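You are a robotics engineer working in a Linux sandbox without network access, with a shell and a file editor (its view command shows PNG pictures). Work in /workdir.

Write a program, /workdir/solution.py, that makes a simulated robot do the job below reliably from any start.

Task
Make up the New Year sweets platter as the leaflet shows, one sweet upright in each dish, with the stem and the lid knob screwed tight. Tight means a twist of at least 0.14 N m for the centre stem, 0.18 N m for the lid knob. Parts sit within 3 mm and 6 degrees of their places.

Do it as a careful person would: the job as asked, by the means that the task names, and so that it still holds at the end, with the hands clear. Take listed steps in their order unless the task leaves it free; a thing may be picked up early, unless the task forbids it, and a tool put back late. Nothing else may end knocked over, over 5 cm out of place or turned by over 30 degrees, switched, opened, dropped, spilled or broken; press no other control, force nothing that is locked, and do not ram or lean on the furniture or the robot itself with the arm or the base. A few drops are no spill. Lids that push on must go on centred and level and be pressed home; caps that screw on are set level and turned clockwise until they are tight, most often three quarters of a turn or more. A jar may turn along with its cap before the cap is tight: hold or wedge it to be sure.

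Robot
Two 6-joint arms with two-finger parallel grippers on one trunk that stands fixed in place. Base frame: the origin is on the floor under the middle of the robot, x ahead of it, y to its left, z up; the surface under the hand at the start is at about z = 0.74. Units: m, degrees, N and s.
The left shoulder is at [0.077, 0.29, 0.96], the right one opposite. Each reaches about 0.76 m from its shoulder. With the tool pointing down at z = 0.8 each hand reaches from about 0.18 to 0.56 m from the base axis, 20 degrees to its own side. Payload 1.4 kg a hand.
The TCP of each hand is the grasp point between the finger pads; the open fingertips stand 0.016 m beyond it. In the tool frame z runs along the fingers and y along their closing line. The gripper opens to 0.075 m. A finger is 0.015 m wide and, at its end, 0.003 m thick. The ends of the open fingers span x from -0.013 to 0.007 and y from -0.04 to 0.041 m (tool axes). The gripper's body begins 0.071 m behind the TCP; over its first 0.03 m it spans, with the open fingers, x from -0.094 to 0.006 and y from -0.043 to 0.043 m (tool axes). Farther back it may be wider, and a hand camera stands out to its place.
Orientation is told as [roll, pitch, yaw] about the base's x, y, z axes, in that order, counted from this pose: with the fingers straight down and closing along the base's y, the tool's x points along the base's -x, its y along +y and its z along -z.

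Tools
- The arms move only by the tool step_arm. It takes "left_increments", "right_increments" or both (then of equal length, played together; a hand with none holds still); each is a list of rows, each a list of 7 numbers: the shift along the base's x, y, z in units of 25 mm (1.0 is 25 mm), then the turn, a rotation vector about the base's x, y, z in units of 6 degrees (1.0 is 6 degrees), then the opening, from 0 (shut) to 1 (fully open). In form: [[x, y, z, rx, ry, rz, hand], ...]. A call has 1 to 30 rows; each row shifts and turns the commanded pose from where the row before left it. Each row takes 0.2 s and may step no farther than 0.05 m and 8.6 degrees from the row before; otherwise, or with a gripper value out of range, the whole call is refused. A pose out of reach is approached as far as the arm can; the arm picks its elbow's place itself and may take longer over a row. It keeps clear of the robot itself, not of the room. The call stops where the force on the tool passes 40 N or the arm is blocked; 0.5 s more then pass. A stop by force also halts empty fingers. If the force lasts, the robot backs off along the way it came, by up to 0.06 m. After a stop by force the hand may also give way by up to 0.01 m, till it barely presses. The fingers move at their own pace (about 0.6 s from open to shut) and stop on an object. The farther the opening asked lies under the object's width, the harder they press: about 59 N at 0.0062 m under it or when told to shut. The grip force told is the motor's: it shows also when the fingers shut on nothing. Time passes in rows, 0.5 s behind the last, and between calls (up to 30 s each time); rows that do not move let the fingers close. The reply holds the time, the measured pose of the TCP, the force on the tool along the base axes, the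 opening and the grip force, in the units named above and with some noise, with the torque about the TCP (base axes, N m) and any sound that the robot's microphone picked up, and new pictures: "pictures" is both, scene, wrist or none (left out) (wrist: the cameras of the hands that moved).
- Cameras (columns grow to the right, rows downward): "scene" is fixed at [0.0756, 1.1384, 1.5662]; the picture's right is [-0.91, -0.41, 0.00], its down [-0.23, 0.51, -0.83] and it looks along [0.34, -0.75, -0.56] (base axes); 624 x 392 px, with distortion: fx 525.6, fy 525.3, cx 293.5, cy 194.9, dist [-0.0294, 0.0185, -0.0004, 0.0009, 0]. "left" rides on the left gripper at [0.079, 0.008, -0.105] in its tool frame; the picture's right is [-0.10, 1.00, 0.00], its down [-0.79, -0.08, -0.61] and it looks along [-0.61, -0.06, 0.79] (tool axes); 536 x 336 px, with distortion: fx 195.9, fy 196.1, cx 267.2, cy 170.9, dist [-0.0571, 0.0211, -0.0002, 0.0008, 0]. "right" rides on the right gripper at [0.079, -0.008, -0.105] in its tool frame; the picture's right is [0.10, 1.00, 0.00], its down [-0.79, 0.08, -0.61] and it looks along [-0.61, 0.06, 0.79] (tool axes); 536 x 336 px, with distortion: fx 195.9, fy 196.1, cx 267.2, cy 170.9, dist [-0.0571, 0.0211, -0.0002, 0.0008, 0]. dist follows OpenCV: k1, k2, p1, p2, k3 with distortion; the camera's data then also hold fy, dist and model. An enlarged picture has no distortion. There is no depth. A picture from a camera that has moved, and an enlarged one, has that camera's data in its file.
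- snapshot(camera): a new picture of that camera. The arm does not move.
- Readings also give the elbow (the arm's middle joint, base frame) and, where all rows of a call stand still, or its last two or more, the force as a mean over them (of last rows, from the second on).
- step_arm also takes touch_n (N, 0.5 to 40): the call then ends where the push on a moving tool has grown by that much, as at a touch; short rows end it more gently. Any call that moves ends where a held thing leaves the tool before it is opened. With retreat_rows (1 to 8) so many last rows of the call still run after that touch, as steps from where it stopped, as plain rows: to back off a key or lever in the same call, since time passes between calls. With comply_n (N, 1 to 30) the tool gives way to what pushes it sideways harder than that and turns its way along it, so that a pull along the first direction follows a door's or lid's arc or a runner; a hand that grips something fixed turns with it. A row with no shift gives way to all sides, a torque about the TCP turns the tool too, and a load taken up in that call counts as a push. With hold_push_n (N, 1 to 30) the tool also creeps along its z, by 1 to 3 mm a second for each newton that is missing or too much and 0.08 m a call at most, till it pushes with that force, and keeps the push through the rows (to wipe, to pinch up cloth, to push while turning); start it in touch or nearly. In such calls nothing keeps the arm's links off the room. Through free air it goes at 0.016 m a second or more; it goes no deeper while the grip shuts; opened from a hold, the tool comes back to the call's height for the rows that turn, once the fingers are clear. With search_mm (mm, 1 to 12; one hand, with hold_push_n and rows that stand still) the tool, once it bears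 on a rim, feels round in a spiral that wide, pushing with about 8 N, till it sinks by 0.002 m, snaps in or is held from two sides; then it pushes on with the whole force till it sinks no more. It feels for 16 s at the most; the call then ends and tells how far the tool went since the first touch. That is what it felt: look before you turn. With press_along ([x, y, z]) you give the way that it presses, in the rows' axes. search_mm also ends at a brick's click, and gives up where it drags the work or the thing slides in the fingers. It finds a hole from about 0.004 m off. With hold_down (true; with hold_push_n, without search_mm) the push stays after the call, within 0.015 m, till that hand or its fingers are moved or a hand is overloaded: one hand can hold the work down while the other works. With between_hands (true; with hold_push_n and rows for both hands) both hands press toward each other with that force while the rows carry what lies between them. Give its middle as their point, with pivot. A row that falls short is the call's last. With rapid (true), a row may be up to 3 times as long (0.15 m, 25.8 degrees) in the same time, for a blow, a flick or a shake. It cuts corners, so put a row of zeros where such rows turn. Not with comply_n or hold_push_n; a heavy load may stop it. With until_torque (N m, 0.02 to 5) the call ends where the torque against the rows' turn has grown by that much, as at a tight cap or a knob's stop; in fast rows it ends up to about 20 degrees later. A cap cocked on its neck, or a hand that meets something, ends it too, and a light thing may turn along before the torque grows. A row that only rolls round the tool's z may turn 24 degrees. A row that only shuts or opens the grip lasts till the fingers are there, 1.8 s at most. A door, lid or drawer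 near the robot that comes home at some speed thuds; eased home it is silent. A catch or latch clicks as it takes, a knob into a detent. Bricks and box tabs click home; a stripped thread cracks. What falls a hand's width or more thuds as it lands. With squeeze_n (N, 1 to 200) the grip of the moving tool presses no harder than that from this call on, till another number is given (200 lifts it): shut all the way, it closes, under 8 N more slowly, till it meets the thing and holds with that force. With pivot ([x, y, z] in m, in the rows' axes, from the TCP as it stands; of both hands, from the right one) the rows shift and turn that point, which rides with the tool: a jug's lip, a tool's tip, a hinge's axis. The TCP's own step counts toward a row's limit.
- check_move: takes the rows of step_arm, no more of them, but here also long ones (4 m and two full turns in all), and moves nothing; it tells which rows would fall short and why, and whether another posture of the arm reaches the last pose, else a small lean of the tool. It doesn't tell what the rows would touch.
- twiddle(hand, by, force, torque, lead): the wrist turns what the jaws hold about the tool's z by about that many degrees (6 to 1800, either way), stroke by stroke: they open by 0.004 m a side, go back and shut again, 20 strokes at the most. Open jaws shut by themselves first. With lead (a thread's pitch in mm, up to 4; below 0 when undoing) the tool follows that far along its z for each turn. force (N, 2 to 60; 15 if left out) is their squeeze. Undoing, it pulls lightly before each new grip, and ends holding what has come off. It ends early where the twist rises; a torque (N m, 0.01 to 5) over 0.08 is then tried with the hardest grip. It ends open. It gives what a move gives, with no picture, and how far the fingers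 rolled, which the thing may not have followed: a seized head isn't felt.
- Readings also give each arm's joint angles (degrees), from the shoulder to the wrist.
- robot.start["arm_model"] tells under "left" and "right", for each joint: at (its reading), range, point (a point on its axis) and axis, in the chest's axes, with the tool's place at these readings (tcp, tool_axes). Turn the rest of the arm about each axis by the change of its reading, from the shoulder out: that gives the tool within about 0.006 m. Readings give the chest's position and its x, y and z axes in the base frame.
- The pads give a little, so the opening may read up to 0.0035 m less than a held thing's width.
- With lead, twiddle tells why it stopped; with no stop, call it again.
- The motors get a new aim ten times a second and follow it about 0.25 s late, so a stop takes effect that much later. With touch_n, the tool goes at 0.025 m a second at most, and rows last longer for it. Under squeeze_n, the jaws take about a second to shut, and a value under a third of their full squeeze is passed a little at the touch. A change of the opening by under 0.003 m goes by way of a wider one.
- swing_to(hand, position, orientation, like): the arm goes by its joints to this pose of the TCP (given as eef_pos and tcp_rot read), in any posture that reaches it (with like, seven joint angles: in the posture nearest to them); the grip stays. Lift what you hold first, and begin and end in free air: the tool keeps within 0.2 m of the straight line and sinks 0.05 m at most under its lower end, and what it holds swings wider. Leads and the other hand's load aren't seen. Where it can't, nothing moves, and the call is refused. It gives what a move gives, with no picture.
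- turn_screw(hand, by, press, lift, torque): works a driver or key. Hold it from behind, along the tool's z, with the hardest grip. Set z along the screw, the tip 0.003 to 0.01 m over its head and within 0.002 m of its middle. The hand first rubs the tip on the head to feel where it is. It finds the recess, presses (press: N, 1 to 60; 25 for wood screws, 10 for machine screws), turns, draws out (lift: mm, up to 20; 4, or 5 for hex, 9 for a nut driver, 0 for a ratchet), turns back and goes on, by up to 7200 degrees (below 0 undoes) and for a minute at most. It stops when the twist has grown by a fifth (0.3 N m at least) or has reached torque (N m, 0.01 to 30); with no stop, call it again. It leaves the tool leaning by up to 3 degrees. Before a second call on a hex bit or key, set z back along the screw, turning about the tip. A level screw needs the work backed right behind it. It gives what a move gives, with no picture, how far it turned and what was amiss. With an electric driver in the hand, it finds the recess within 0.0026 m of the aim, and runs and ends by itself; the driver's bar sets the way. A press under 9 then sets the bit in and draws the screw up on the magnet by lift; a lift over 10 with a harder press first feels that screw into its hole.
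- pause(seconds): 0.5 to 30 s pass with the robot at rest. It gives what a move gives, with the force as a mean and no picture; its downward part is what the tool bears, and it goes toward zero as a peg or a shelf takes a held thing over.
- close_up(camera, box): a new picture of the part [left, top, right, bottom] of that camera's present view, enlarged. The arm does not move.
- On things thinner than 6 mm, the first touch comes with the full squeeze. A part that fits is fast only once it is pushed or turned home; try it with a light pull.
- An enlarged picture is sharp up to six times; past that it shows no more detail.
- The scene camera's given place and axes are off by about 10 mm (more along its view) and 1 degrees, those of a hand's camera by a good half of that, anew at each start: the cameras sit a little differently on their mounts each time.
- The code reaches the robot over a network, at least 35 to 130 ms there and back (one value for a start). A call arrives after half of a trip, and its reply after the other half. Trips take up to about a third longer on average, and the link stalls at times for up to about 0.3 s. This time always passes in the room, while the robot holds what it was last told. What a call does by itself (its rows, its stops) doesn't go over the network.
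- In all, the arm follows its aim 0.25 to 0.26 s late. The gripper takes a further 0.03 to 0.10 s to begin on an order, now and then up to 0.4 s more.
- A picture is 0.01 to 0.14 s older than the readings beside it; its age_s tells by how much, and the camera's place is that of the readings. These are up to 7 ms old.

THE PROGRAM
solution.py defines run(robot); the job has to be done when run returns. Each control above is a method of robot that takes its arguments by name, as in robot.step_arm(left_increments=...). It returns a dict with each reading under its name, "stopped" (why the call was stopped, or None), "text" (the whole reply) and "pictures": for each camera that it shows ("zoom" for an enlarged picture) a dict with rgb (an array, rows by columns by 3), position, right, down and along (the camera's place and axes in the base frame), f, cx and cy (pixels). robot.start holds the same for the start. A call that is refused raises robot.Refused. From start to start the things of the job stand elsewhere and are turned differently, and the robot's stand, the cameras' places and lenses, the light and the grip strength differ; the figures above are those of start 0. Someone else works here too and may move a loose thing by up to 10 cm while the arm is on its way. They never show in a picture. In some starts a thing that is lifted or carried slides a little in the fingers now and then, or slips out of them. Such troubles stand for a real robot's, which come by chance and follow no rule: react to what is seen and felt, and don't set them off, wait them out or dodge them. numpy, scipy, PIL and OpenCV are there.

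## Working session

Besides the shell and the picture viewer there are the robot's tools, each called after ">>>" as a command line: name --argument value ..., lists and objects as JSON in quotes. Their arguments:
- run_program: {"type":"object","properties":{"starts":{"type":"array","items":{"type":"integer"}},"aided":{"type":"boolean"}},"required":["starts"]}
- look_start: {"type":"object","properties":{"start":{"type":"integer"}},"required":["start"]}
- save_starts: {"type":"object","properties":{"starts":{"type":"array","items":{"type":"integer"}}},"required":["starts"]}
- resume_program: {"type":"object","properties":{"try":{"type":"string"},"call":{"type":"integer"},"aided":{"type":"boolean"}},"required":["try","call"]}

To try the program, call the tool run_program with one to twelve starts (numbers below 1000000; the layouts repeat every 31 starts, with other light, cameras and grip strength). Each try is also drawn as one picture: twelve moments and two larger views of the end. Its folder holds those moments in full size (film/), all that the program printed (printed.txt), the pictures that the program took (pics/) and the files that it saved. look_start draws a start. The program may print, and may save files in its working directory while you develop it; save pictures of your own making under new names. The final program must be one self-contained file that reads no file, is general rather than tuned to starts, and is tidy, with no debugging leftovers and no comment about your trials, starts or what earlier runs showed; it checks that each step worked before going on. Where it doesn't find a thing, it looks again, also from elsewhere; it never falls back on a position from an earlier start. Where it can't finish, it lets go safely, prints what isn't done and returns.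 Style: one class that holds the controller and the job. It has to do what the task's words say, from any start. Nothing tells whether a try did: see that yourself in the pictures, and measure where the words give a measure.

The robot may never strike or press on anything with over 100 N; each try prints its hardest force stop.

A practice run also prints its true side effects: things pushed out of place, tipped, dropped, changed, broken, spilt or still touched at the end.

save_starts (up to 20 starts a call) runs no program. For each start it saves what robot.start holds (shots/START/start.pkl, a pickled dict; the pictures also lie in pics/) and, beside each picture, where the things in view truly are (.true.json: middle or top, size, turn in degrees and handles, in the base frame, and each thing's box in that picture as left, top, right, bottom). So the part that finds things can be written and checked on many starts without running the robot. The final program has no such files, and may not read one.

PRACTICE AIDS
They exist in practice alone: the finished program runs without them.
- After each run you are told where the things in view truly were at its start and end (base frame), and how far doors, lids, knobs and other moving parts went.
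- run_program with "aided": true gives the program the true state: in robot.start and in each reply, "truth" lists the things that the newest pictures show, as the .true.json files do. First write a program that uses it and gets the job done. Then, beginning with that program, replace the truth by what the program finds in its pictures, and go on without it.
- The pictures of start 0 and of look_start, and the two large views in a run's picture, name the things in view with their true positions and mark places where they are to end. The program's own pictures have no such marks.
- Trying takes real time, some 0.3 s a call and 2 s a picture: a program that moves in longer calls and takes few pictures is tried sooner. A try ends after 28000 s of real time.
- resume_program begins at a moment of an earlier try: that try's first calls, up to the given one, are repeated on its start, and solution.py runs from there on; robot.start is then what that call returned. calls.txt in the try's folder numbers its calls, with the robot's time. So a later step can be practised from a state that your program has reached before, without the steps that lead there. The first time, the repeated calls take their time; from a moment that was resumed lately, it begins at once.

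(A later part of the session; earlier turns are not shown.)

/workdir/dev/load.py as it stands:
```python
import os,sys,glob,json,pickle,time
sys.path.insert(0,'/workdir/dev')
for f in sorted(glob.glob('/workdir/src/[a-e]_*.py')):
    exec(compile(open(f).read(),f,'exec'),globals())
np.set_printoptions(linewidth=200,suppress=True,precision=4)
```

View /workdir/runs/016_start0/film.png

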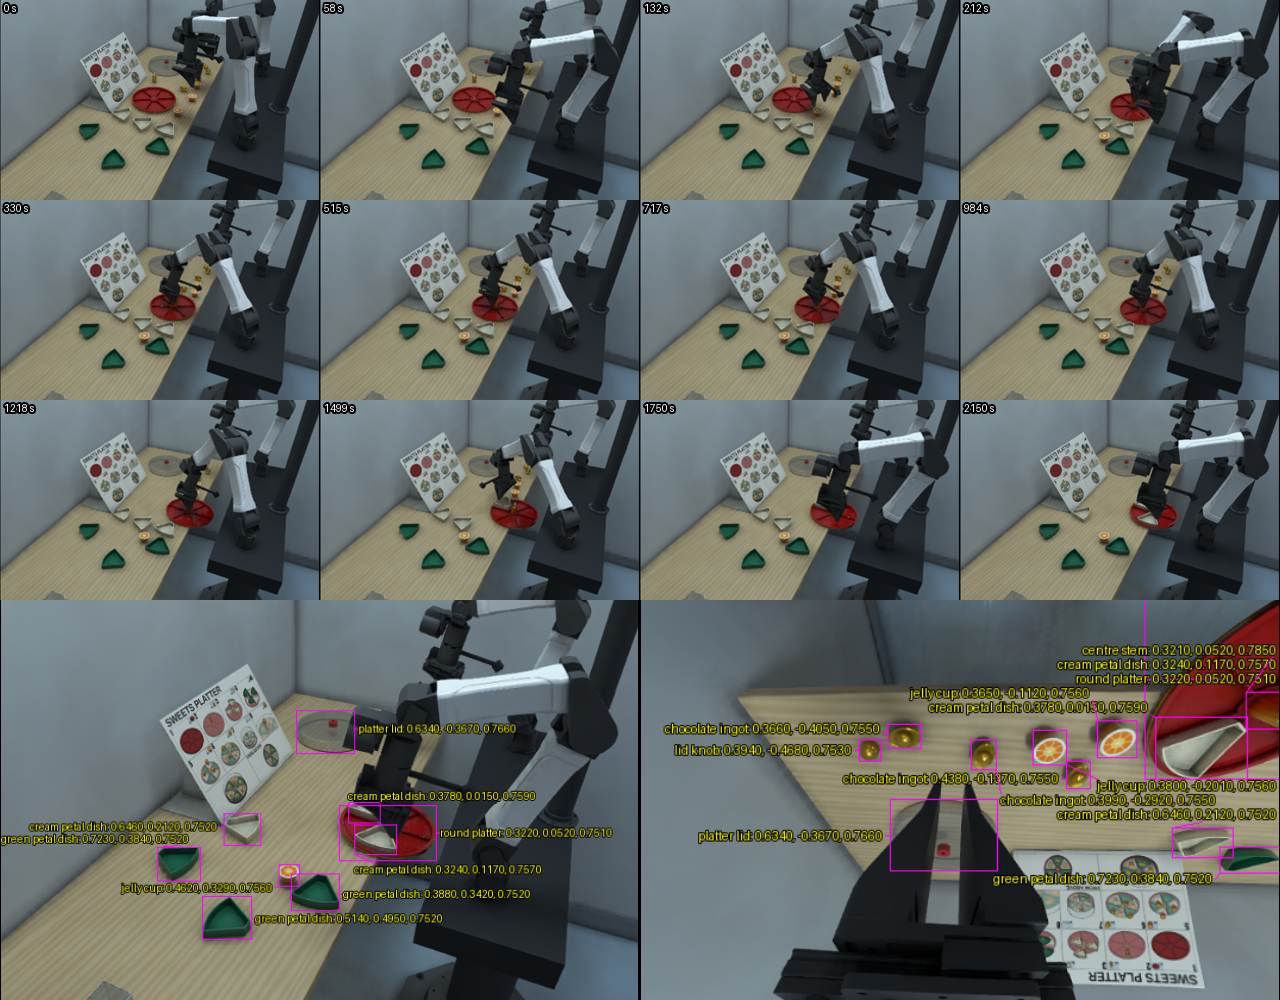

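```bash
cd /workdir
grep -c sound runs/016_start*/out.txt; grep -n "carry" runs/016_start0/out.txt | head -20; n=$(grep -n "carry left cream" runs/016_start0/out.txt | head -1 | cut -d: -f1); sed -n "$((n-8)),\$p" runs/016_start0/out.txt | cut -c1-170 | awk '!/trim|nod/ || (c++<24)' | head -120
```

```text
runs/016_start0/out.txt:0
runs/016_start12/out.txt:0
24:  38   66.8  carry right jelly#8 [360.7 -79.3 0.0 y30] to [360.0 -125.0 0.0 y30] spot strain 0.10 tilt 10 at [-4.  0.]
32:  54  121.5  carry left jelly#10 [397.3 76.0 0.0 y-30] to [480.0 310.0 0.0 y0] spot strain 0.10 tilt 10 at [-4.  0.]
47:  84  183.9  carry right stem#1 [622.1 -188.0 0.0 y15] to [437.1 23.1 11.5 y38] seat strain 0.41 tilt 38 at [-7.  0.]
273: 647 1237.2  carry left cream#3 [408.2 206.1 0.0 y76] to [417.9 17.4 6.0 y-12] seat strain 0.20 tilt 10 at [41.  4.]
374: 823 1473.5  carry left cream#3 [408.2 206.1 0.0 y76] to [406.8 16.5 6.0 y-18] seat strain 0.21 tilt 10 at [41.  4.]
443:1025 1710.8  carry right cream#3 [377.3 3.3 8.5 y-32] to [374.6 2.5 6.0 y-36] seat strain 0.13 tilt 10 at [41. -4.]
453:1046 1744.9  carry left cream#2 [535.2 213.8 0.0 y172] to [328.7 103.3 6.0 y85] seat strain 0.30 tilt 10 at [41.  4.]
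465:1072 1787.5  carry left cream#2 [329.3 107.0 4.7 y84] to [331.2 105.3 6.0 y84] seat strain 0.19 tilt 20 at [41.  6.]
477:1095 1818.2  carry right cream#2 [328.1 108.3 4.7 y85] to [330.6 106.3 6.0 y84] seat strain 0.39 tilt 20 at [ -6. -30.]
487:1116 1851.3  carry left cream#4 [652.6 191.4 0.0 y-171] to [262.8 8.5 6.0 y-155] seat strain 0.67 tilt 30 at [  4. -36.]
498:1139 1899.0  carry left cream#4 [652.6 191.4 0.0 y-171] to [263.0 12.6 6.0 y-155] seat strain 0.67 tilt 30 at [  4. -36.]
509:1158 1938.1  carry left cream#4 [652.6 191.4 0.0 y-171] to [263.1 12.7 6.0 y-155] seat strain 0.67 tilt 30 at [  4. -36.]
520:1179 1980.9  carry left cream#4 [652.6 191.4 0.0 y-171] to [263.4 13.2 6.0 y-156] seat strain 0.67 tilt 30 at [  4. -36.]
531:1198 2021.1  carry left cream#4 [652.6 191.4 0.0 y-171] to [263.4 13.1 6.0 y-155] seat strain 0.67 tilt 30 at [  4. -36.]
542:1220 2063.3  carry left cream#4 [652.6 191.4 0.0 y-171] to [263.6 12.9 6.0 y-156] seat strain 0.67 tilt 30 at [  4. -36.]
553:1239 2102.6  carry left cream#4 [652.6 191.4 0.0 y-171] to [263.7 12.9 6.0 y-156] seat strain 0.67 tilt 30 at [  4. -36.]
 629 1206.8   tighten -> False q6 29.3 F [-0.9, -2.2, 7.0] M [0.31, 0.07, 0.75] w 0.0235
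 637 1219.3   trim [-0.1  3.1 -2.8] -> [ 0.2 -0.5 -2.6] 1 calls
 639 1222.2   clasp -> q6 53.9 z 42.4 F [-1.0, 1.9, 0.0] M [0.02, -0.04, -0.06] w 0.0240
 640 1223.9      !! stop: stopped in row 5 (left hand): the torque grew by the amount asked; the commanded pose is now the measured one
 642 1225.7    clasp -> q6 34.6 z 42.8 F [-1.1, 0.1, 0.2] M [0.01, -0.02, -0.09] w 0.0225
 643 1232.5       !! stop: stopped in row 29 (left hand): the held thing left the tool; the commanded pose is now the measured one
 643 1232.5   tighten -> True q6 14.7 F [0.1, 1.8, -0.5] M [-0.01, -0.02, 0.03] w 0.0001
 647 1237.2   look_after -> stem [345.8 34.2 11.4 y33] err mm [ 25.6 -18.5] z 1.4 yaw 0.0 tilt est 2.1 true 3
 647 1237.2  carry left cream#3 [408.2 206.1 0.0 y76] to [417.9 17.4 6.0 y-12] seat strain 0.20 tilt 10 at [41.  4.]
 649 1241.8    look_after -> cream [410.0 208.8 0.0 y76] err mm [ 13.  -15.2] z 0.0 yaw -3.7 tilt est 0.0 true 0
 651 1244.9    trim [-0.3 -1.6 20.5] -> [-0.1 -0.5 20.3] 1 calls
 652 1246.7    trim [-0.8 -1.1  0.8] -> [-0.8 -1.1  0.8] 0 calls
 654 1249.9   pick -> F [-1.6, -0.3, -0.2] M [0.01, -0.03, 0.01] w 0.0033
 656 1256.1   look_after -> platter [344.6 37.0 0.0 y-18] err mm [ 23.6 -16. ] z 7.0 yaw 14.7 tilt est 0.0 true 3
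 657 1256.1   check_hold change [-0.4 -0.6 -0.1 -0.4  0.6 -0.3] err mm [  1.4 -16.8] z 1.1 yaw -3.0 tilt est 1.1 true 1
 662 1262.3   trim [0.5 2.2 4.4] -> [ 1.4 -1.6  4.1] 4 calls
 663 1264.1   nod -> 11.4 mm over aim, at [407.5  15.7 754.6] F [-5.6, 4.1, 4.9] M [0.09, -0.01, 0.0] w 0.0033
 664 1265.8   nod -> -0.6 mm over aim, at [408.4  14.9 758.6] F [2.0, -2.2, -1.8] M [0.0, -0.03, 0.03] w 0.0033
 666 1267.8   trim [ 1.2 -2.8  4.4] -> [ 1.5 -1.3  4.5] 2 calls
 667 1269.5   nod -> 11.1 mm over aim, at [408.3  16.8 754.3] F [-4.6, 3.3, 5.7] M [-0.12, 0.04, 0.02] w 0.0033
 668 1271.3   nod -> -0.5 mm over aim, at [409.8  15.5 758.7] F [3.8, -2.2, -0.7] M [-0.01, 0.01, 0.0] w 0.0033
 672 1275.1   trim [3.4 0.3 4.5] -> [ 1.4 -1.7  4.5] 4 calls
 673 1276.9   nod -> 11.4 mm over aim, at [407.4  14.2 754.6] F [-5.8, 3.2, 5.0] M [0.08, 0.02, 0.01] w 0.0033
 674 1278.7   nod -> -0.0 mm over aim, at [408.7  13.1 759.2] F [0.1, 0.9, -1.6] M [-0.03, -0.02, 0.02] w 0.0033
 675 1279.6   trim [ 2.7 -4.3  5. ] -> [ 1.7 -1.2  5.2] 1 calls
 676 1281.4   nod -> 11.6 mm over aim, at [406.7  17.1 754.8] F [-5.3, 3.1, 6.0] M [-0.09, 0.03, 0.01] w 0.0033
 677 1283.2   nod -> 0.1 mm over aim, at [408.2  15.8 759.3] F [-1.8, 1.5, -2.1] M [-0.03, -0.07, 0.03] w 0.0033
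 679 1285.2   trim [ 0.1 -1.   5.1] -> [ 1.8 -1.9  4.9] 2 calls
 680 1287.0   nod -> 11.3 mm over aim, at [409.5  15.2 754.5] F [-5.8, 3.6, 4.6] M [-0.11, 0.06, 0.0] w 0.0033
 681 1288.8   nod -> -0.2 mm over aim, at [410.7  14.1 759. ] F [-0.6, 0.2, -1.9] M [-0.03, -0.05, -0.02] w 0.0033
 683 1290.7   trim [ 5.2 -2.   4.8] -> [ 1.8 -1.6  5.2] 2 calls
 684 1292.5   nod -> 11.6 mm over aim, at [406.4  15.5 754.8] F [-5.4, 4.4, 5.2] M [0.03, 0.04, 0.03] w 0.0033
 685 1294.2   nod -> 0.2 mm over aim, at [407.7  14.3 759.4] F [-1.9, 0.8, -2.4] M [-0.02, -0.05, -0.02] w 0.0033
 688 1297.2   trim [-0.  -1.2  5.2] -> [ 1.8 -1.4  5. ] 3 calls
 689 1299.0   nod -> 11.4 mm over aim, at [409.2  14.5 754.6] F [-5.8, 3.7, 5.1] M [-0.05, 0.03, -0.02] w 0.0033
 690 1300.8   nod -> 0.1 mm over aim, at [410.7  13.1 759.3] F [-0.1, 0.0, -1.0] M [0.03, -0.04, 0.01] w 0.0033
 812 1455.5  PRINT Trying again: the cream dish doesn't go in.
 812 1455.5  recover 
 814 1461.1   check_hold change [-0.3  0.9  1.   0.3 -0.3  0.2] err mm [ 12.3 -13.8] z 1.1 yaw -3.0 tilt est 0.6 true 1
 823 1473.5  carry left cream#3 [408.2 206.1 0.0 y76] to [406.8 16.5 6.0 y-18] seat strain 0.21 tilt 10 at [41.  4.]
 825 1475.6    look_after -> cream [408.1 206.7 0.0 y76] err mm [ 13.1 -14.3] z 0.0 yaw -3.7 tilt est 0.0 true 0
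 829 1482.8   pick -> F [-0.4, -0.7, 0.1] M [-0.03, 0.01, -0.03] w 0.0033
 832 1490.4   look_after -> platter [324.9 42.7 0.0 y-34] err mm [  4.9 -10.3] z 7.0 yaw -1.4 tilt est 0.0 true 3
 833 1490.4   check_hold change [-0.7 -0.8 -0.1 -0.4  0.7 -0.3] err mm [ -0.6 -15.2] z 0.4 yaw -3.0 tilt est 1.3 true 1
1022 1706.1   look_after -> cream [377.3 3.3 8.5 y-32] err mm [ -1.  -12.8] z 4.5 yaw -0.4 tilt est 4.1 true 3
1022 1706.1  PRINT Trying again: the cream dish doesn't sit in its place.
1022 1706.1  recover 
1025 1710.8  carry right cream#3 [377.3 3.3 8.5 y-32] to [374.6 2.5 6.0 y-36] seat strain 0.13 tilt 10 at [41. -4.]
1028 1722.8    look_after -> cream [377.9 -1.8 9.0 y-35] err mm [ -0.6 -18.3] z 5.0 yaw -3.4 tilt est 3.0 true 3
1034 1731.4   pick -> F [-0.3, -0.2, -0.3] M [0.02, 0.05, -0.08] w 0.0030
1036 1734.0   look_after -> platter [323.6 37.9 0.0 y-35] err mm [  1.6 -13.1] z 7.0 yaw -3.0 tilt est 0.0 true 2
1037 1734.0   check_hold change [ 1.1  2.6 -2.3  2.8 -1.1  2.3] err mm [ -1.7 -13.7] z -0.6 yaw -2.5 tilt est 1.9 true 1
1046 1744.9   look_after -> cream [376.7 -1.7 8.2 y-35] err mm [ -1.9 -16.5] z 4.2 yaw -2.9 tilt est 2.9 true 2
1046 1744.9  carry left cream#2 [535.2 213.8 0.0 y172] to [328.7 103.3 6.0 y85] seat strain 0.30 tilt 10 at [41.  4.]
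1049 1754.7    look_after -> cream [532.9 216.0 0.0 y172] err mm [ 10.9 -19. ] z 0.0 yaw -2.8 tilt est 0.0 true 0
1054 1762.6   pick -> F [-0.5, 0.3, -0.2] M [0.02, 0.01, -0.02] w 0.0032
1056 1768.7   look_after -> platter [325.5 41.4 0.0 y-36] err mm [ 3.5 -9.6] z 7.0 yaw -3.7 tilt est 0.0 true 2
1057 1768.7   check_hold change [-0.3  0.8  1.8 -0.3 -0.1  0.6] err mm [  6.1 -10.6] z 1.0 yaw -3.3 tilt est 0.5 true 1
1069 1782.8   look_after -> cream [329.3 107.0 4.7 y84] err mm [  5.8 -11. ] z 2.7 yaw -3.0 tilt est 2.1 true 2
1069 1782.8  PRINT Trying again: the cream dish doesn't sit in its place.
1069 1782.8  recover 
1072 1787.5  carry left cream#2 [329.3 107.0 4.7 y84] to [331.2 105.3 6.0 y84] seat strain 0.19 tilt 20 at [41.  6.]
1074 1789.9    look_after -> cream [329.0 107.6 4.9 y84] err mm [  5.6 -10.3] z 2.9 yaw -3.1 tilt est 2.2 true 2
1078 1797.1   pick -> F [0.0, -0.1, 0.1] M [-0.02, -0.05, 0.05] w 0.0032
1080 1800.5   look_after -> platter [323.8 41.4 0.0 y-36] err mm [  1.8 -10.6] z 7.0 yaw -3.6 tilt est 0.0 true 2
1081 1800.5   check_hold change [ 1.1  0.6  1.3 -0.5 -0.2 -1. ] err mm [  4.6 -10.6] z 1.3 yaw -2.8 tilt est 0.2 true 0
1092 1813.6   look_after -> cream [328.1 108.3 4.7 y85] err mm [  4.7 -10.5] z 2.7 yaw -3.4 tilt est 2.0 true 2
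1092 1813.6  PRINT Trying again: the cream dish doesn't sit in its place.
1092 1813.6  recover 
1095 1818.2  carry right cream#2 [328.1 108.3 4.7 y85] to [330.6 106.3 6.0 y84] seat strain 0.39 tilt 20 at [ -6. -30.]
1098 1828.1    look_after -> cream [328.2 102.2 7.4 y84] err mm [  4.8 -16.4] z 5.4 yaw -3.8 tilt est 2.7 true 2
1104 1837.0   pick -> F [-2.1, -2.0, 0.1] M [0.03, -0.03, 0.03] w 0.0022
1106 1840.2   look_after -> platter [322.6 36.8 0.0 y-35] err mm [  0.6 -15.2] z 7.0 yaw -3.1 tilt est 0.0 true 2
1107 1840.2   check_hold change [ 1.7  0.9 -0.8  0.5 -1.2 -0.3] err mm [  2.6 -15.8] z 2.4 yaw -3.9 tilt est 0.9 true 1
1116 1851.3   look_after -> cream [326.4 101.2 6.8 y85] err mm [  2.  -15.4] z 4.8 yaw -3.1 tilt est 2.7 true 2
1116 1851.3  carry left cream#4 [652.6 191.4 0.0 y-171] to [262.8 8.5 6.0 y-155] seat strain 0.67 tilt 30 at [  4. -36.]
1119 1861.8    look_after -> cream [651.7 191.2 0.0 y-171] err mm [  8.7 -25.8] z 0.0 yaw -3.3 tilt est 0.0 true 0
1126 1871.7   pick -> F [-2.1, -1.2, -0.4] M [0.01, -0.02, 0.01] w 0.0022
1128 1877.9  PRINT Trying again: the platter is not where it was.
1128 1877.9  recover 
1130 1883.9   check_hold change [-3.2  4.9  0.7  1.1  2.4 -0.2] err mm [  6.4 -25.7] z 6.9 yaw -3.4 tilt est 3.4 true 3
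1139 1899.0  recognise -> platter True [322.5 39.8 0.0 y-35] err mm [  0.5 -12.2] z 7.0 yaw -3.5 tilt est 0.0 true 2
1139 1899.0  carry left cream#4 [652.6 191.4 0.0 y-171] to [263.0 12.6 6.0 y-155] seat strain 0.67 tilt 30 at [  4. -36.]
1141 1904.0    look_after -> cream [655.2 183.5 0.0 y-173] err mm [  7.2 -29.5] z 0.0 yaw -4.8 tilt est 0.0 true 0
1146 1911.6   pick -> F [0.7, 0.6, -0.8] M [0.0, -0.02, 0.0] w 0.0020
1148 1917.8  PRINT Trying again: the platter is not where it was.
1148 1917.8  recover 
1150 1923.8   check_hold change [-3.4  4.8  2.6  0.3  0.5 -0.1] err mm [  6.5 -26.1] z 4.2 yaw -3.6 tilt est 1.5 true 1
1158 1938.1  recognise -> platter True [322.7 40.0 0.0 y-35] err mm [  0.7 -12. ] z 7.0 yaw -3.4 tilt est 0.0 true 2
1158 1938.1  carry left cream#4 [652.6 191.4 0.0 y-171] to [263.1 12.7 6.0 y-155] seat strain 0.67 tilt 30 at [  4. -36.]
1160 1943.2    look_after -> cream [655.6 183.7 0.0 y-173] err mm [  7.6 -29.3] z 0.0 yaw -5.3 tilt est 0.0 true 0
1167 1954.4   pick -> F [5.4, -0.7, -0.3] M [0.09, 0.05, -0.02] w 0.0022
1169 1960.6  PRINT Trying again: the platter is not where it was.
1169 1960.6  recover 
1171 1966.6   check_hold change [-3.5  4.9  2.3  0.4  0.3 -0. ] err mm [  6.  -25.8] z 3.6 yaw -3.4 tilt est 1.3 true 1
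1179 1980.9  recognise -> platter True [323.0 40.4 0.0 y-36] err mm [  1.  -11.6] z 7.0 yaw -3.5 tilt est 0.0 true 2
1179 1980.9  carry left cream#4 [652.6 191.4 0.0 y-171] to [263.4 13.2 6.0 y-156] seat strain 0.67 tilt 30 at [  4. -36.]
1181 1985.9    look_after -> cream [654.5 183.0 0.0 y-174] err mm [  7.5 -29. ] z 0.0 yaw -5.6 tilt est 0.0 true 0
1186 1994.5   pick -> F [2.2, 0.0, -0.3] M [0.01, 0.07, -0.01] w 0.0020
1188 2000.7  PRINT Trying again: the platter is not where it was.
1188 2000.7  recover 
1190 2006.7   check_hold change [-4.2  5.5  2.3  0.6  0.4  0.2] err mm [  5.3 -25.1] z 3.3 yaw -3.3 tilt est 1.3 true 1
1198 2021.1  recognise -> platter True [323.0 40.3 0.0 y-35] err mm [  1.  -11.7] z 7.0 yaw -3.5 tilt est 0.0 true 2
1198 2021.1  carry left cream#4 [652.6 191.4 0.0 y-171] to [263.4 13.1 6.0 y-155] seat strain 0.67 tilt 30 at [  4. -36.]
1200 2026.2    look_after -> cream [654.5 184.2 0.0 y-173] err mm [  7.5 -27.8] z 0.0 yaw -5.2 tilt est 0.0 true 0
1205 2034.1   pick -> F [5.0, -0.5, -0.1] M [0.03, 0.03, -0.02] w 0.0019
1207 2040.3  PRINT Trying again: the platter is not where it was.
1207 2040.3  recover 
1209 2046.3   check_hold change [-2.5  4.6  2.   0.4  0.2  0. ] err mm [  5.7 -25.3] z 3.8 yaw -3.2 tilt est 1.2 true 1
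1220 2063.3  recognise -> platter True [323.3 40.0 0.0 y-36] err mm [  1.3 -12. ] z 7.0 yaw -3.5 tilt est 0.0 true 2
1220 2063.3  carry left cream#4 [652.6 191.4 0.0 y-171] to [263.6 12.9 6.0 y-156] seat strain 0.67 tilt 30 at [  4. -36.]
1222 2068.3    look_after -> cream [655.4 184.9 0.0 y-173] err mm [  7.4 -28.1] z 0.0 yaw -5.2 tilt est 0.0 true 0
1227 2076.1   pick -> F [3.7, -0.5, 0.2] M [0.02, 0.07, -0.01] w 0.0019
1229 2082.3  PRINT Trying again: the platter is not where it was.
1229 2082.3  recover 
1231 2088.3   check_hold change [-3.3  5.   1.7  0.5  0.3  0.1] err mm [  6.4 -24.6] z 3.6 yaw -3.4 tilt est 1.2 true 1
1239 2102.6  recognise -> platter True [323.4 40.0 0.0 y-36] err mm [  1.4 -12. ] z 7.0 yaw -3.6 tilt est 0.0 true 2
1239 2102.6  carry left cream#4 [652.6 191.4 0.0 y-171] to [263.7 12.9 6.0 y-156] seat strain 0.67 tilt 30 at [  4. -36.]
1241 2107.6    look_after -> cream [655.7 182.8 0.0 y-174] err mm [  7.7 -29.2] z 0.0 yaw -5.7 tilt est 0.0 true 0
1249 2119.3   pick -> F [1.1, -0.7, 0.5] M [0.02, 0.05, -0.06] w 0.0022
```

```bash
cd /workdir && sed -n 25,125p runs/016_start12/out.txt | cut -c1-150; cat dev/exp7.py | sed -n 30,83p
```

```text
  40  109.4    look_after -> jelly [306.5 108.4 0.0 y60] err mm [-0.5 -5.6] z 0.0 yaw 0.0 tilt est 0.0 true 0
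  42  112.6    trim [-1.7 -0.3 19.1] -> [ 1.1  0.9 19.5] 1 calls
  43  114.5    trim [0.9 0.1 0.7] -> [0.9 0.1 0.7] 0 calls
  45  118.7   pick -> F [0.8, 1.4, -0.4] M [-0.04, 0.05, 0.01] w 0.0434
  47  121.0   check_hold change [ 0.3  0.7  0.9 -0.  -0.  -0. ] err mm [-0.2 -5.4] z 1.5 yaw 0.0 tilt est 0.6 true 1
  49  125.2   nod -> -2.6 mm over aim, at [284.4 141.3 742.4] F [0.3, 0.3, -1.6] M [0.02, -0.02, 0.01] w 0.0434
  52  128.4   trim [-0.6 -3.7  2.4] -> [0.8 0.6 3. ] 3 calls
  53  130.3   nod -> 3.4 mm over aim, at [285.1 144.6 740.4] F [-2.1, -5.7, 3.0] M [-0.02, -0.01, -0.01] w 0.0434
  56  135.1  carry left jelly#9 [314.1 11.5 0.0 y-45] to [270.0 -65.0 0.0 y-60] spot strain 0.09 tilt 10 at [-4.  0.]
  59  149.1  PRINT Trying again: the jelly cup is not where it was.
  59  149.1  recover 
  62  154.1  drag [481.8 15.7 0.0 y2] to [410.0 30.0 0.0 y2]
  65  166.1    look_after -> platter [481.8 15.9 0.0 y1] err mm [-3.2 -8.1] z 0.0 yaw -0.8 tilt est 0.0 true 0
  66  168.2    trim [ 0.2 -1.4 19.7] -> [ 0.2 -1.4 19.7] 0 calls
  67  170.0    trim [ 0.1 -1.7 -0.1] -> [ 0.1 -1.7 -0.1] 0 calls
  69  172.9   pick -> F [-1.2, -0.1, 0.4] M [-0.14, -0.03, 0.23] w 0.0086
  74  181.6   recognise -> platter True [419.6 26.7 0.0 y-2] err mm [-5.4 -4.3] z 0.0 yaw -0.5 tilt est 0.0 true 0
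  74  181.6  drag -> [419.6 26.7 0.0 y-2]err mm [-5.4 -4.3] z 0.0 yaw -0.5 tilt est 0.0 true 0
  74  181.6  carry right stem#1 [441.8 -221.1 0.0 y15] to [419.6 26.7 11.5 y43] seat strain 0.10 tilt 20 at [-6.  0.]
  76  188.1    look_after -> stem [443.4 -220.4 0.0 y15] err mm [-6.6 -7.4] z 0.0 yaw 0.0 tilt est 0.0 true 0
  78  191.3    trim [-1.6  1.  20.4] -> [-0.2 -0.1 20.6] 1 calls
  79  193.2    trim [-0.3  0.7  0.7] -> [-0.3  0.7  0.7] 0 calls
  81  196.1   pick -> F [0.5, 0.1, -0.2] M [-0.02, 0.01, 0.01] w 0.0228
  83  200.0   look_after -> platter [423.0 22.6 0.0 y-2] err mm [-2.  -8.4] z 0.0 yaw -0.7 tilt est 0.0 true 0
  84  200.0   check_hold change [ 0.6  0.6  1.5  0.  -0.   0. ] err mm [-2.7 -9. ] z 1.8 yaw 0.0 tilt est 0.4 true 1
  89  206.7   trim [-1.7  0.5  5. ] -> [1.4 1.2 5.5] 4 calls
  90  208.6   nod -> 11.2 mm over aim, at [423.2  22.6 764.2] F [-5.3, -4.2, 6.1] M [-0.04, 0.05, 0.0] w 0.0228
  91  210.4   nod -> -3.3 mm over aim, at [423.6  23.  765.7] F [1.5, 0.1, -2.0] M [0.01, -0.01, -0.04] w 0.0228
  92  211.5   trim [1.6 1.3 1.7] -> [0.6 0.5 1.5] 1 calls
  93  213.3   nod -> 10.9 mm over aim, at [422.3  21.8 763.9] F [-5.2, -3.7, 4.1] M [0.03, 0.02, 0.01] w 0.0228
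  94  215.2   nod -> -3.4 mm over aim, at [422.8  22.2 765.6] F [1.3, 0.2, -2.9] M [0.03, -0.02, -0.02] w 0.0228
  98  219.6   trim [-1.1 -1.3  1.6] -> [0.7 0.3 2.1] 4 calls
  99  221.6   nod -> 11.1 mm over aim, at [424.3  23.5 764.1] F [-4.7, -5.3, 5.5] M [0.01, 0.03, -0.03] w 0.0228
 100  223.4   nod -> -3.2 mm over aim, at [424.9  24.  765.8] F [-0.8, -0.6, -2.4] M [0.03, -0.03, -0.03] w 0.0228
 105  228.7   trim [1.6 2.7 1.8] -> [0.5 0.7 1.5] 5 calls
 106  230.6   nod -> 11.1 mm over aim, at [423.6  21.9 764.1] F [-4.3, -4.6, 5.3] M [0.0, -0.02, -0.01] w 0.0228
 107  232.5   nod -> -3.2 mm over aim, at [424.2  22.2 765.8] F [0.2, 0.1, -2.0] M [0.02, -0.05, -0.01] w 0.0228
 110  235.7   trim [ 2.4 -0.8  1.8] -> [0.5 0.4 1.7] 3 calls
 111  237.5   nod -> 10.9 mm over aim, at [421.8  22.9 763.9] F [-5.2, -4.1, 5.2] M [-0.02, 0.01, -0.01] w 0.0228
 112  239.4   nod -> -3.5 mm over aim, at [422.3  23.2 765.5] F [-0.6, -1.0, -2.8] M [0.0, -0.05, 0.0] w 0.0228
 113  240.4   trim [-1.9  1.   1.5] -> [0.5 0.5 1.8] 1 calls
 114  242.3   nod -> 11.1 mm over aim, at [424.5  22.6 764.1] F [-5.4, -4.2, 4.7] M [0.02, -0.01, -0.03] w 0.0228
 115  244.1   nod -> -3.4 mm over aim, at [425.3  22.9 765.6] F [0.5, 1.1, -3.0] M [-0.03, -0.04, -0.01] w 0.0228
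 119  248.6   trim [ 2.6 -1.   1.6] -> [0.5 0.  1.5] 4 calls
 120  250.4   nod -> 11.0 mm over aim, at [422.8  23.5 764. ] F [-5.3, -4.6, 5.1] M [0.0, 0.0, 0.0] w 0.0228
 121  252.3   nod -> -3.2 mm over aim, at [423.3  24.1 765.8] F [1.8, 2.7, -2.2] M [0.0, 0.02, 0.03] w 0.0228
 130  261.8   trim [2.2 3.2 1.8] -> [0.5 0.7 1.3] 9 calls
 131  263.6   nod -> 11.2 mm over aim, at [421.3  21.3 764.2] F [-4.3, -3.3, 4.8] M [0.04, -0.03, 0.02] w 0.0228
 132  265.5   nod -> -3.3 mm over aim, at [421.9  21.7 765.7] F [1.5, 1.3, -2.7] M [0.04, -0.03, 0.02] w 0.0228
 133  266.5   trim [-3.  -2.7  1.7] -> [1.  0.9 2.6] 1 calls
 134  268.4   nod -> 11.5 mm over aim, at [425.2  24.6 764.5] F [-5.2, -4.5, 5.1] M [0.01, 0.02, -0.03] w 0.0228
 135  270.2   nod -> -3.2 mm over aim, at [425.4  24.9 765.8] F [1.1, 1.7, -2.5] M [0.02, -0.02, -0.01] w 0.0228
 137  272.4   trim [1.8 0.1 1.8] -> [0.2 0.2 1.5] 2 calls
 138  274.2   nod -> 11.4 mm over aim, at [423.5  24.6 764.4] F [-6.8, -4.8, 5.0] M [0.04, 0.01, -0.01] w 0.0228
 139  276.1   nod -> -3.1 mm over aim, at [424.   24.9 765.9] F [3.0, 2.4, -1.5] M [0.04, 0.0, -0.01] w 0.0228
 142  279.3   trim [-1.2  1.8  1.9] -> [0.4 0.5 1.8] 3 calls
 143  281.1   nod -> 11.3 mm over aim, at [425.3  23.3 764.3] F [-5.0, -4.8, 5.9] M [0.0, 0.01, -0.03] w 0.0228
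 144  283.0   nod -> -3.3 mm over aim, at [425.9  23.2 765.7] F [-0.1, 0.7, -2.0] M [0.08, -0.01, 0.02] w 0.0228
 154  293.6   trim [3.6 2.7 1.7] -> [1.4 0.8 1.2] 10 calls
 155  295.4   nod -> 11.4 mm over aim, at [423.6  21.1 764.4] F [-3.9, -4.1, 3.4] M [0.0, -0.01, 0.02] w 0.0228
 156  297.3   nod -> -3.2 mm over aim, at [423.9  21.4 765.8] F [2.2, 2.4, -2.1] M [-0.01, 0.03, -0.01] w 0.0228
 162  303.7   trim [ 3.1 -0.7  1.8] -> [0.4 0.2 1.7] 6 calls
 163  305.6   nod -> 11.2 mm over aim, at [420.9  22.  764.2] F [-3.9, -3.4, 4.8] M [-0.01, 0.04, -0.02] w 0.0228
 164  307.4   nod -> -3.1 mm over aim, at [421.4  22.4 765.9] F [2.2, 2.5, -0.8] M [0.02, -0.01, 0.01] w 0.0228
 171  314.8   trim [0.1 2.8 1.9] -> [0.8 0.7 1.6] 7 calls
 172  316.7   nod -> 11.3 mm over aim, at [421.8  19.9 764.3] F [-4.4, -4.1, 5.5] M [-0.03, 0.05, -0.01] w 0.0228
 173  318.5   nod -> -3.1 mm over aim, at [422.4  20.  765.9] F [1.8, 3.1, -2.0] M [0.0, 0.0, -0.03] w 0.0228
 174  319.6   trim [ 2.6 -1.2  1.9] -> [0.2 0.5 1.8] 1 calls
 175  321.5   nod -> 11.2 mm over aim, at [419.5  21.3 764.2] F [-4.0, -3.9, 6.2] M [-0.04, 0.01, -0.01] w 0.0228
 176  323.3   nod -> -3.2 mm over aim, at [419.9  21.6 765.8] F [2.8, 3.0, -2.1] M [0.0, 0.01, 0.02] w 0.0228
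 179  326.6   trim [-6.2 -2.4  1.8] -> [0.6 0.3 2.8] 3 calls
 180  328.5   nod -> 11.0 mm over aim, at [426.3  23.9 764. ] F [-4.0, -3.4, 5.2] M [-0.06, 0.04, 0.01] w 0.0228
 181  330.3   nod -> -3.4 mm over aim, at [426.9  24.3 765.6] F [2.8, 3.6, -2.6] M [-0.01, -0.01, 0.0] w 0.0228
 183  332.5   trim [ 2.3 -1.3  1.6] -> [0.5 0.5 1.6] 2 calls
 184  334.3   nod -> 11.2 mm over aim, at [424.6  25.7 764.2] F [-5.1, -2.7, 5.6] M [-0.03, 0.06, -0.01] w 0.0228
 185  336.2   nod -> -3.3 mm over aim, at [425.2  26.2 765.7] F [3.9, 3.5, -2.0] M [-0.01, 0.04, 0.01] w 0.0228
 195  346.8   trim [3.8 1.9 1.7] -> [2.  1.  1.1] 10 calls
 196  348.7   nod -> 11.3 mm over aim, at [423.   25.  764.3] F [-3.4, -4.5, 5.7] M [0.0, 0.01, 0.01] w 0.0228
 197  350.5   nod -> -3.3 mm over aim, at [423.3  25.2 765.7] F [3.7, 2.1, -1.6] M [0.0, 0.05, 0.03] w 0.0228
 202  355.9   trim [-1.2  4.3  1.7] -> [0.7 0.8 1.6] 5 calls
 203  357.8   nod -> 11.2 mm over aim, at [425.   21.5 764.2] F [-4.1, -3.8, 4.7] M [-0.06, 0.08, 0.0] w 0.0228
 204  359.6   nod -> -3.2 mm over aim, at [425.5  22.  765.8] F [3.9, 2.9, -2.0] M [-0.03, 0.05, -0.01] w 0.0228
 207  362.8   trim [-0.3 -3.3  1.8] -> [0.6 0.5 2.2] 3 calls
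 208  364.6   nod -> 11.2 mm over aim, at [425.9  25.5 764.2] F [-4.8, -3.4, 4.8] M [-0.03, 0.06, 0.0] w 0.0228
 209  366.5   nod -> -3.4 mm over aim, at [426.4  26.  765.6] F [2.1, 2.4, -2.5] M [-0.02, 0.03, -0.02] w 0.0228
 219  377.2   trim [6.3 6.  1.6] -> [3.  2.7 0.7] 10 calls
 220  379.1   nod -> 11.3 mm over aim, at [423.2  22.6 764.3] F [-3.7, -3.3, 5.4] M [-0.01, 0.01, 0.01] w 0.0228
 221  381.0   nod -> -3.5 mm over aim, at [423.5  22.8 765.5] F [1.0, 1.6, -2.1] M [0.01, -0.02, -0.01] w 0.0228
 222  382.1   trim [ 1.1 -2.4  1.5] -> [0.9 0.5 1.8] 1 calls
 223  384.0   nod -> 11.3 mm over aim, at [422.9  25.6 764.3] F [-4.6, -4.1, 5.6] M [-0.04, 0.01, -0.02] w 0.0228
 224  385.9   nod -> -3.0 mm over aim, at [423.4  26.1 766. ] F [2.6, 2.0, -1.8] M [0.01, 0.01, -0.03] w 0.0228
 227  389.0   trim [-2.1  4.2  2. ] -> [0.5 0.5 1.8] 3 calls
 228  390.9   nod -> 11.3 mm over aim, at [425.7  22.1 764.3] F [-3.8, -2.9, 6.1] M [-0.02, 0.03, -0.03] w 0.0228
 229  392.8   nod -> -3.1 mm over aim, at [426.3  22.7 765.9] F [3.0, 1.9, -2.0] M [0.01, -0.03, 0.01] w 0.0228
 231  394.9   trim [ 5.8 -0.7  1.9] -> [0.2 0.4 1.2] 2 calls
 232  396.8   nod -> 4.1 mm over aim, at [420.7  23.4 757.1] F [-2.4, -1.9, 2.1] M [-0.07, -0.36, -0.01] w 0.0228
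 236  401.6   look_after -> stem [420.2 23.3 17.2 y43] err mm [-4.6 -7.6] z 1.2 yaw 0.0 tilt est 0.4 true 0
 236  401.6  screw_down stem
 239  412.4   look_after -> platter [422.0 25.8 0.0 y-1] err mm [-3.  -5.2] z 0.0 yaw -0.4 tilt est 0.0 true 0
 242  420.0   trim [ 1.4  1.1 -0.3] -> [ 0.5 -0.1 -0.3] 1 calls
 244  423.5   clasp -> q6 48.2 z 45.0 F [0.7, 0.1, -0.2] M [0.09, 0.06, -0.01] w 0.0250
            j.glide(a,raised(T,0.004)@inverse(held),0.004)
            if search_at is not None and off is search_at:
                r=j.take(robot.step_arm(right_increments=[[0,0,0,0,0,0,0]]*5,hold_push_n=5,search_mm=6,press_along=[0,0,-1]),'search');a.aim=read_pose(r,a.side);j.say(a,'search');P=(j.tool(a)@held)[:3,3]
            else:
                print('  trim',trim(j,a,held,T[:3,3]))
                P=sink(j,a,held,(j.tool(a)@held)[2,3]-goal[2]+0.008)
            j.say(a,'sunk',(off,((P-goal)*1e3).round(1)))
            if P[2]<goal[2]-0.0035: break
        T[:3,3]=goal-[0,0,0.012 if kind!='lid' else 0.034];j.glide(a,T@inverse(held),0.003);j.say(a,'deep',(((j.tool(a)@held)[:3,3]-goal)*1e3).round(1))
        return goal
    def strokes(a,name,centre,h,tilt,n,sq,press=3):
        def q_at(y,dz=0): return readings_for(a.side,pose([*centre[:2],0.74+h+dz],tool_axes(yaw0+y*DEG,tilt*DEG)),a.errors)
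        a.opening=0.042/0.075
        j.glide(a,pose([*centre[:2],0.74+h+0.01],tool_axes(yaw0,tilt*DEG)),0.01);j.follow(a,[q_at(y) for y in np.linspace(0,45,8)[1:]])
        tight=0
        for k in range(n):
            j.grip(a,0,sq);j.say(a,'shut')
            path=[q_at(y) for y in np.linspace(45,-45,16)[1:]];before=[a.q]+path
            aims=[q+friction_lag(a.side,q)*np.clip((q-b)/(0.1*DEG),-1,1)*[1,0,0,1,1,1]+pushed(a,q,press) for q,b in zip(path,before)]
            r=j.send(a,aims,tag='stroke',until_torque=0.15);j.say(a,'stroke %d'%k,((joints_at(a.side,a.aim)-a.q)/DEG).round(1).tolist()+[round(a.q[5]/DEG,1)])
            j.truth(a,name);t=[t for t in j.log[-1]['r']['truth'] if t['name']=='round platter'];print('   platter',[(x['centre'],x['yaw']) for x in t])
            if r['stopped']:
                tight+=1
                if tight==1: break
            j.grip(a,0.042)
            j.follow(a,[q_at(y) for y in np.linspace(-45,45,13)[1:]])
        j.grip(a,0,200)
        q0=a.q;e=np.eye(6)[5]*np.sign(q_at(-10)[5]-q_at(0)[5])
        for k in range(0,9):
            j.send(a,[q0+pushed(a,q0,press+5)+e*k*0.6*DEG]*2,tag='tighten');j.say(a,'tighten',((joints_at(a.side,a.aim)-a.q)/DEG).round(2).tolist()+[round((a.q-q0)[5]/DEG,2)])
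            if abs(j.last[a.side+'_ft_torque'][2])>0.42: break
        j.truth(a,name);j.send(a,[a.q]);j.grip(a,0.05);j.glide(a,raised(j.tool(a),0.08),0.012)
    j.glide(L,at(0.25,0.35,0.22,20),0.035)
    if px==0.447:
        sx,sy=0.679,-0.304;g=pick(R,at(sx,sy,0.028,0,36),0.06);lid=(0.465,-0.365);knob=(0.304,-0.416)
    else:
        g=pose([px,py,0.74],rz(242*DEG))@pose([0.115,0,0.023],tool_axes(90*DEG,0));pick(R,g,0.024,30,0)
        g[:2,3]+=[-0.015,-0.06];j.glide(R,g,0.008);j.grip(R,0.024);j.glide(R,raised(g,0.1),0.012);t=j.truth(R,'round platter');px,py=t['centre'][:2];pyaw=t['yaw']+90
        sx,sy=0.45,-0.213;lid=(0.544,-0.369);knob=(0.352,-0.391);g=pick(R,at(sx,sy,0.031,10,15),0.05)
    yaw0=np.arctan2(py+0.3,px-0.06)
    held=inverse(g)@pose([sx,sy,0.74]);held[1,3]=0
    offs=[np.array(o)*1e-3 for o in ([[0,2.5],[2.0,0],[0,0],[1,1],[-1,-1]] if st==0.447 else [[0,3.],[0,0],[1,1],[-1,-1]])]
    goal=insert(R,'stem',held,np.array([px,py,0.764]),None,offs,None if st==0.447 else offs[0])
    j.grip(R,0.045);j.truth(R,'centre stem')
    strokes(R,'centre stem',goal,0.042,15,18,12)
    g=pick(R,at(*lid,0.041+0.016,0,20),0.05,40,0.085);held=inverse(g)@pose([*lid,0.74]);held[1,3]=0
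    goal=insert(R,'lid',held,np.array([px,py,0.74+0.0795-0.038]),None,[np.zeros(2)])
    j.grip(R,0.05);j.glide(R,raised(j.tool(R),0.06),0.012);j.truth(R,'platter lid')
    j.glide(R,at(*knob,0.10,-10,15),0.035);knob=j.truth(R,'lid knob')['centre'][:2]
    j.glide(R,at(*knob,0.05,-10,15),0.035);knob=j.truth(R,'lid knob')['centre'][:2]
    g=pick(R,at(*knob,0.004+0.015,-10,20),0.045,25,0.11);held=inverse(g)@pose([*knob,0.74]);held[1,3]=0
    goal=insert(R,'knob',held,np.array([px,py,0.74+0.0795]),'stem',[np.array(o)*1e-3 for o in ([0,0],[1,1],[-1,-1])])
    j.grip(R,0.045);j.truth(R,'lid knob')
    strokes(R,'lid knob',goal,0.067+0.021,20,18,12)
```

```bash
cd /workdir && ls -la --time-style=full-iso runs/016_start0 runs/016_start12 | cut -c24-; ls --time-style=full-iso -l solution.py; ls runs/016_start12/pics | wc -l; tail -1 runs/016_start*/out.txt; cat dev/resurvey.py; head -5 runs/016_start12/calls.txt; cat runs/016_start12/printed.txt | tail -5
```

```text
nt    4096 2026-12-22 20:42:53.032023123 +0000 .
nt    4096 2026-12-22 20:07:59.489338900 +0000 ..
nt   27405 1970-01-01 00:00:00.000000000 +0000 calls.txt
nt    4096 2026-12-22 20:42:52.888023129 +0000 film
nt 1479436 1970-01-01 00:00:00.000000000 +0000 film.png
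nt 7483970 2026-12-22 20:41:53.540025795 +0000 log.pkl
nt   50551 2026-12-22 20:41:53.448025799 +0000 out.txt
nt   12288 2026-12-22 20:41:42.084026309 +0000 pics
nt    1029 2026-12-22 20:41:53.448025799 +0000 printed.txt
nt   83069 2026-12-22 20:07:58.881338927 +0000 solution.py



nt     4096 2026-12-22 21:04:18.555965391 +0000 .
nt     4096 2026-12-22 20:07:59.489338900 +0000 ..
nt    39545 1970-01-01 00:00:00.000000000 +0000 calls.txt
nt     4096 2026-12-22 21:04:18.119965411 +0000 film
nt  1348568 1970-01-01 00:00:00.000000000 +0000 film.png
nt 10104978 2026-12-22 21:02:54.327969174 +0000 log.pkl
nt    69088 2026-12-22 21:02:54.107969184 +0000 out.txt
nt     4096 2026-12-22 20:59:13.444252480 +0000 pics
nt      825 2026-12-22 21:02:54.107969184 +0000 printed.txt
nt    83069 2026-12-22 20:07:59.496709210 +0000 solution.py
-rw-r--r-- 1 agent agent 83069 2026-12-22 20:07:30.853534894 +0000 solution.py
86
"""Runs the present survey code on the logged survey of a try."""
import sys;sys.path.insert(0,'/workdir/dev')
from vis import *
import load
exec(open('/workdir/dev/spy.py').read(),vars(load));from load import *
for run in sys.argv[1:]:
    D=pickle.load(open(f'/workdir/runs/{run}/log.pkl','rb'))
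    class R:
        class Refused(Exception): pass
        start=D['start'];n=0
        def __getattr__(s,name):
            def call(**k):
                nm,_,r=D['log'][s.n];s.n+=1;assert nm==name,(s.n,nm,name)
                return dict(r,pictures={c:dict(p,rgb=picture(run,s.n,c)) for c,p in (r.get('pictures') or {}).items()})
            return call
    DEV.spy=Spy(R());j=Job(DEV.spy);j.find=lambda t:0;t0=time.time()
    try: j.survey()
    except TypeError: pass
    print(run,round(time.time()-t0))
1 4.0 s step_arm
2 9.5 s step_arm
3 9.7 s close_up
4 9.9 s snapshot
5 13.7 s step_arm
Trying again: the fingers missed the centre stem.
Trying again: the fingers missed the centre stem.
Trying again: the fingers missed the centre stem.
Giving up: too many tries failed.
Not done: centre stem, cream dish, cream dish, cream dish, green dish, green dish, green dish, jelly cup, jelly cup, jelly cup, chocolate ingot, chocolate ingot, chocolate ingot, lid, lid knob.tail: option used in invalid context -- 1
```

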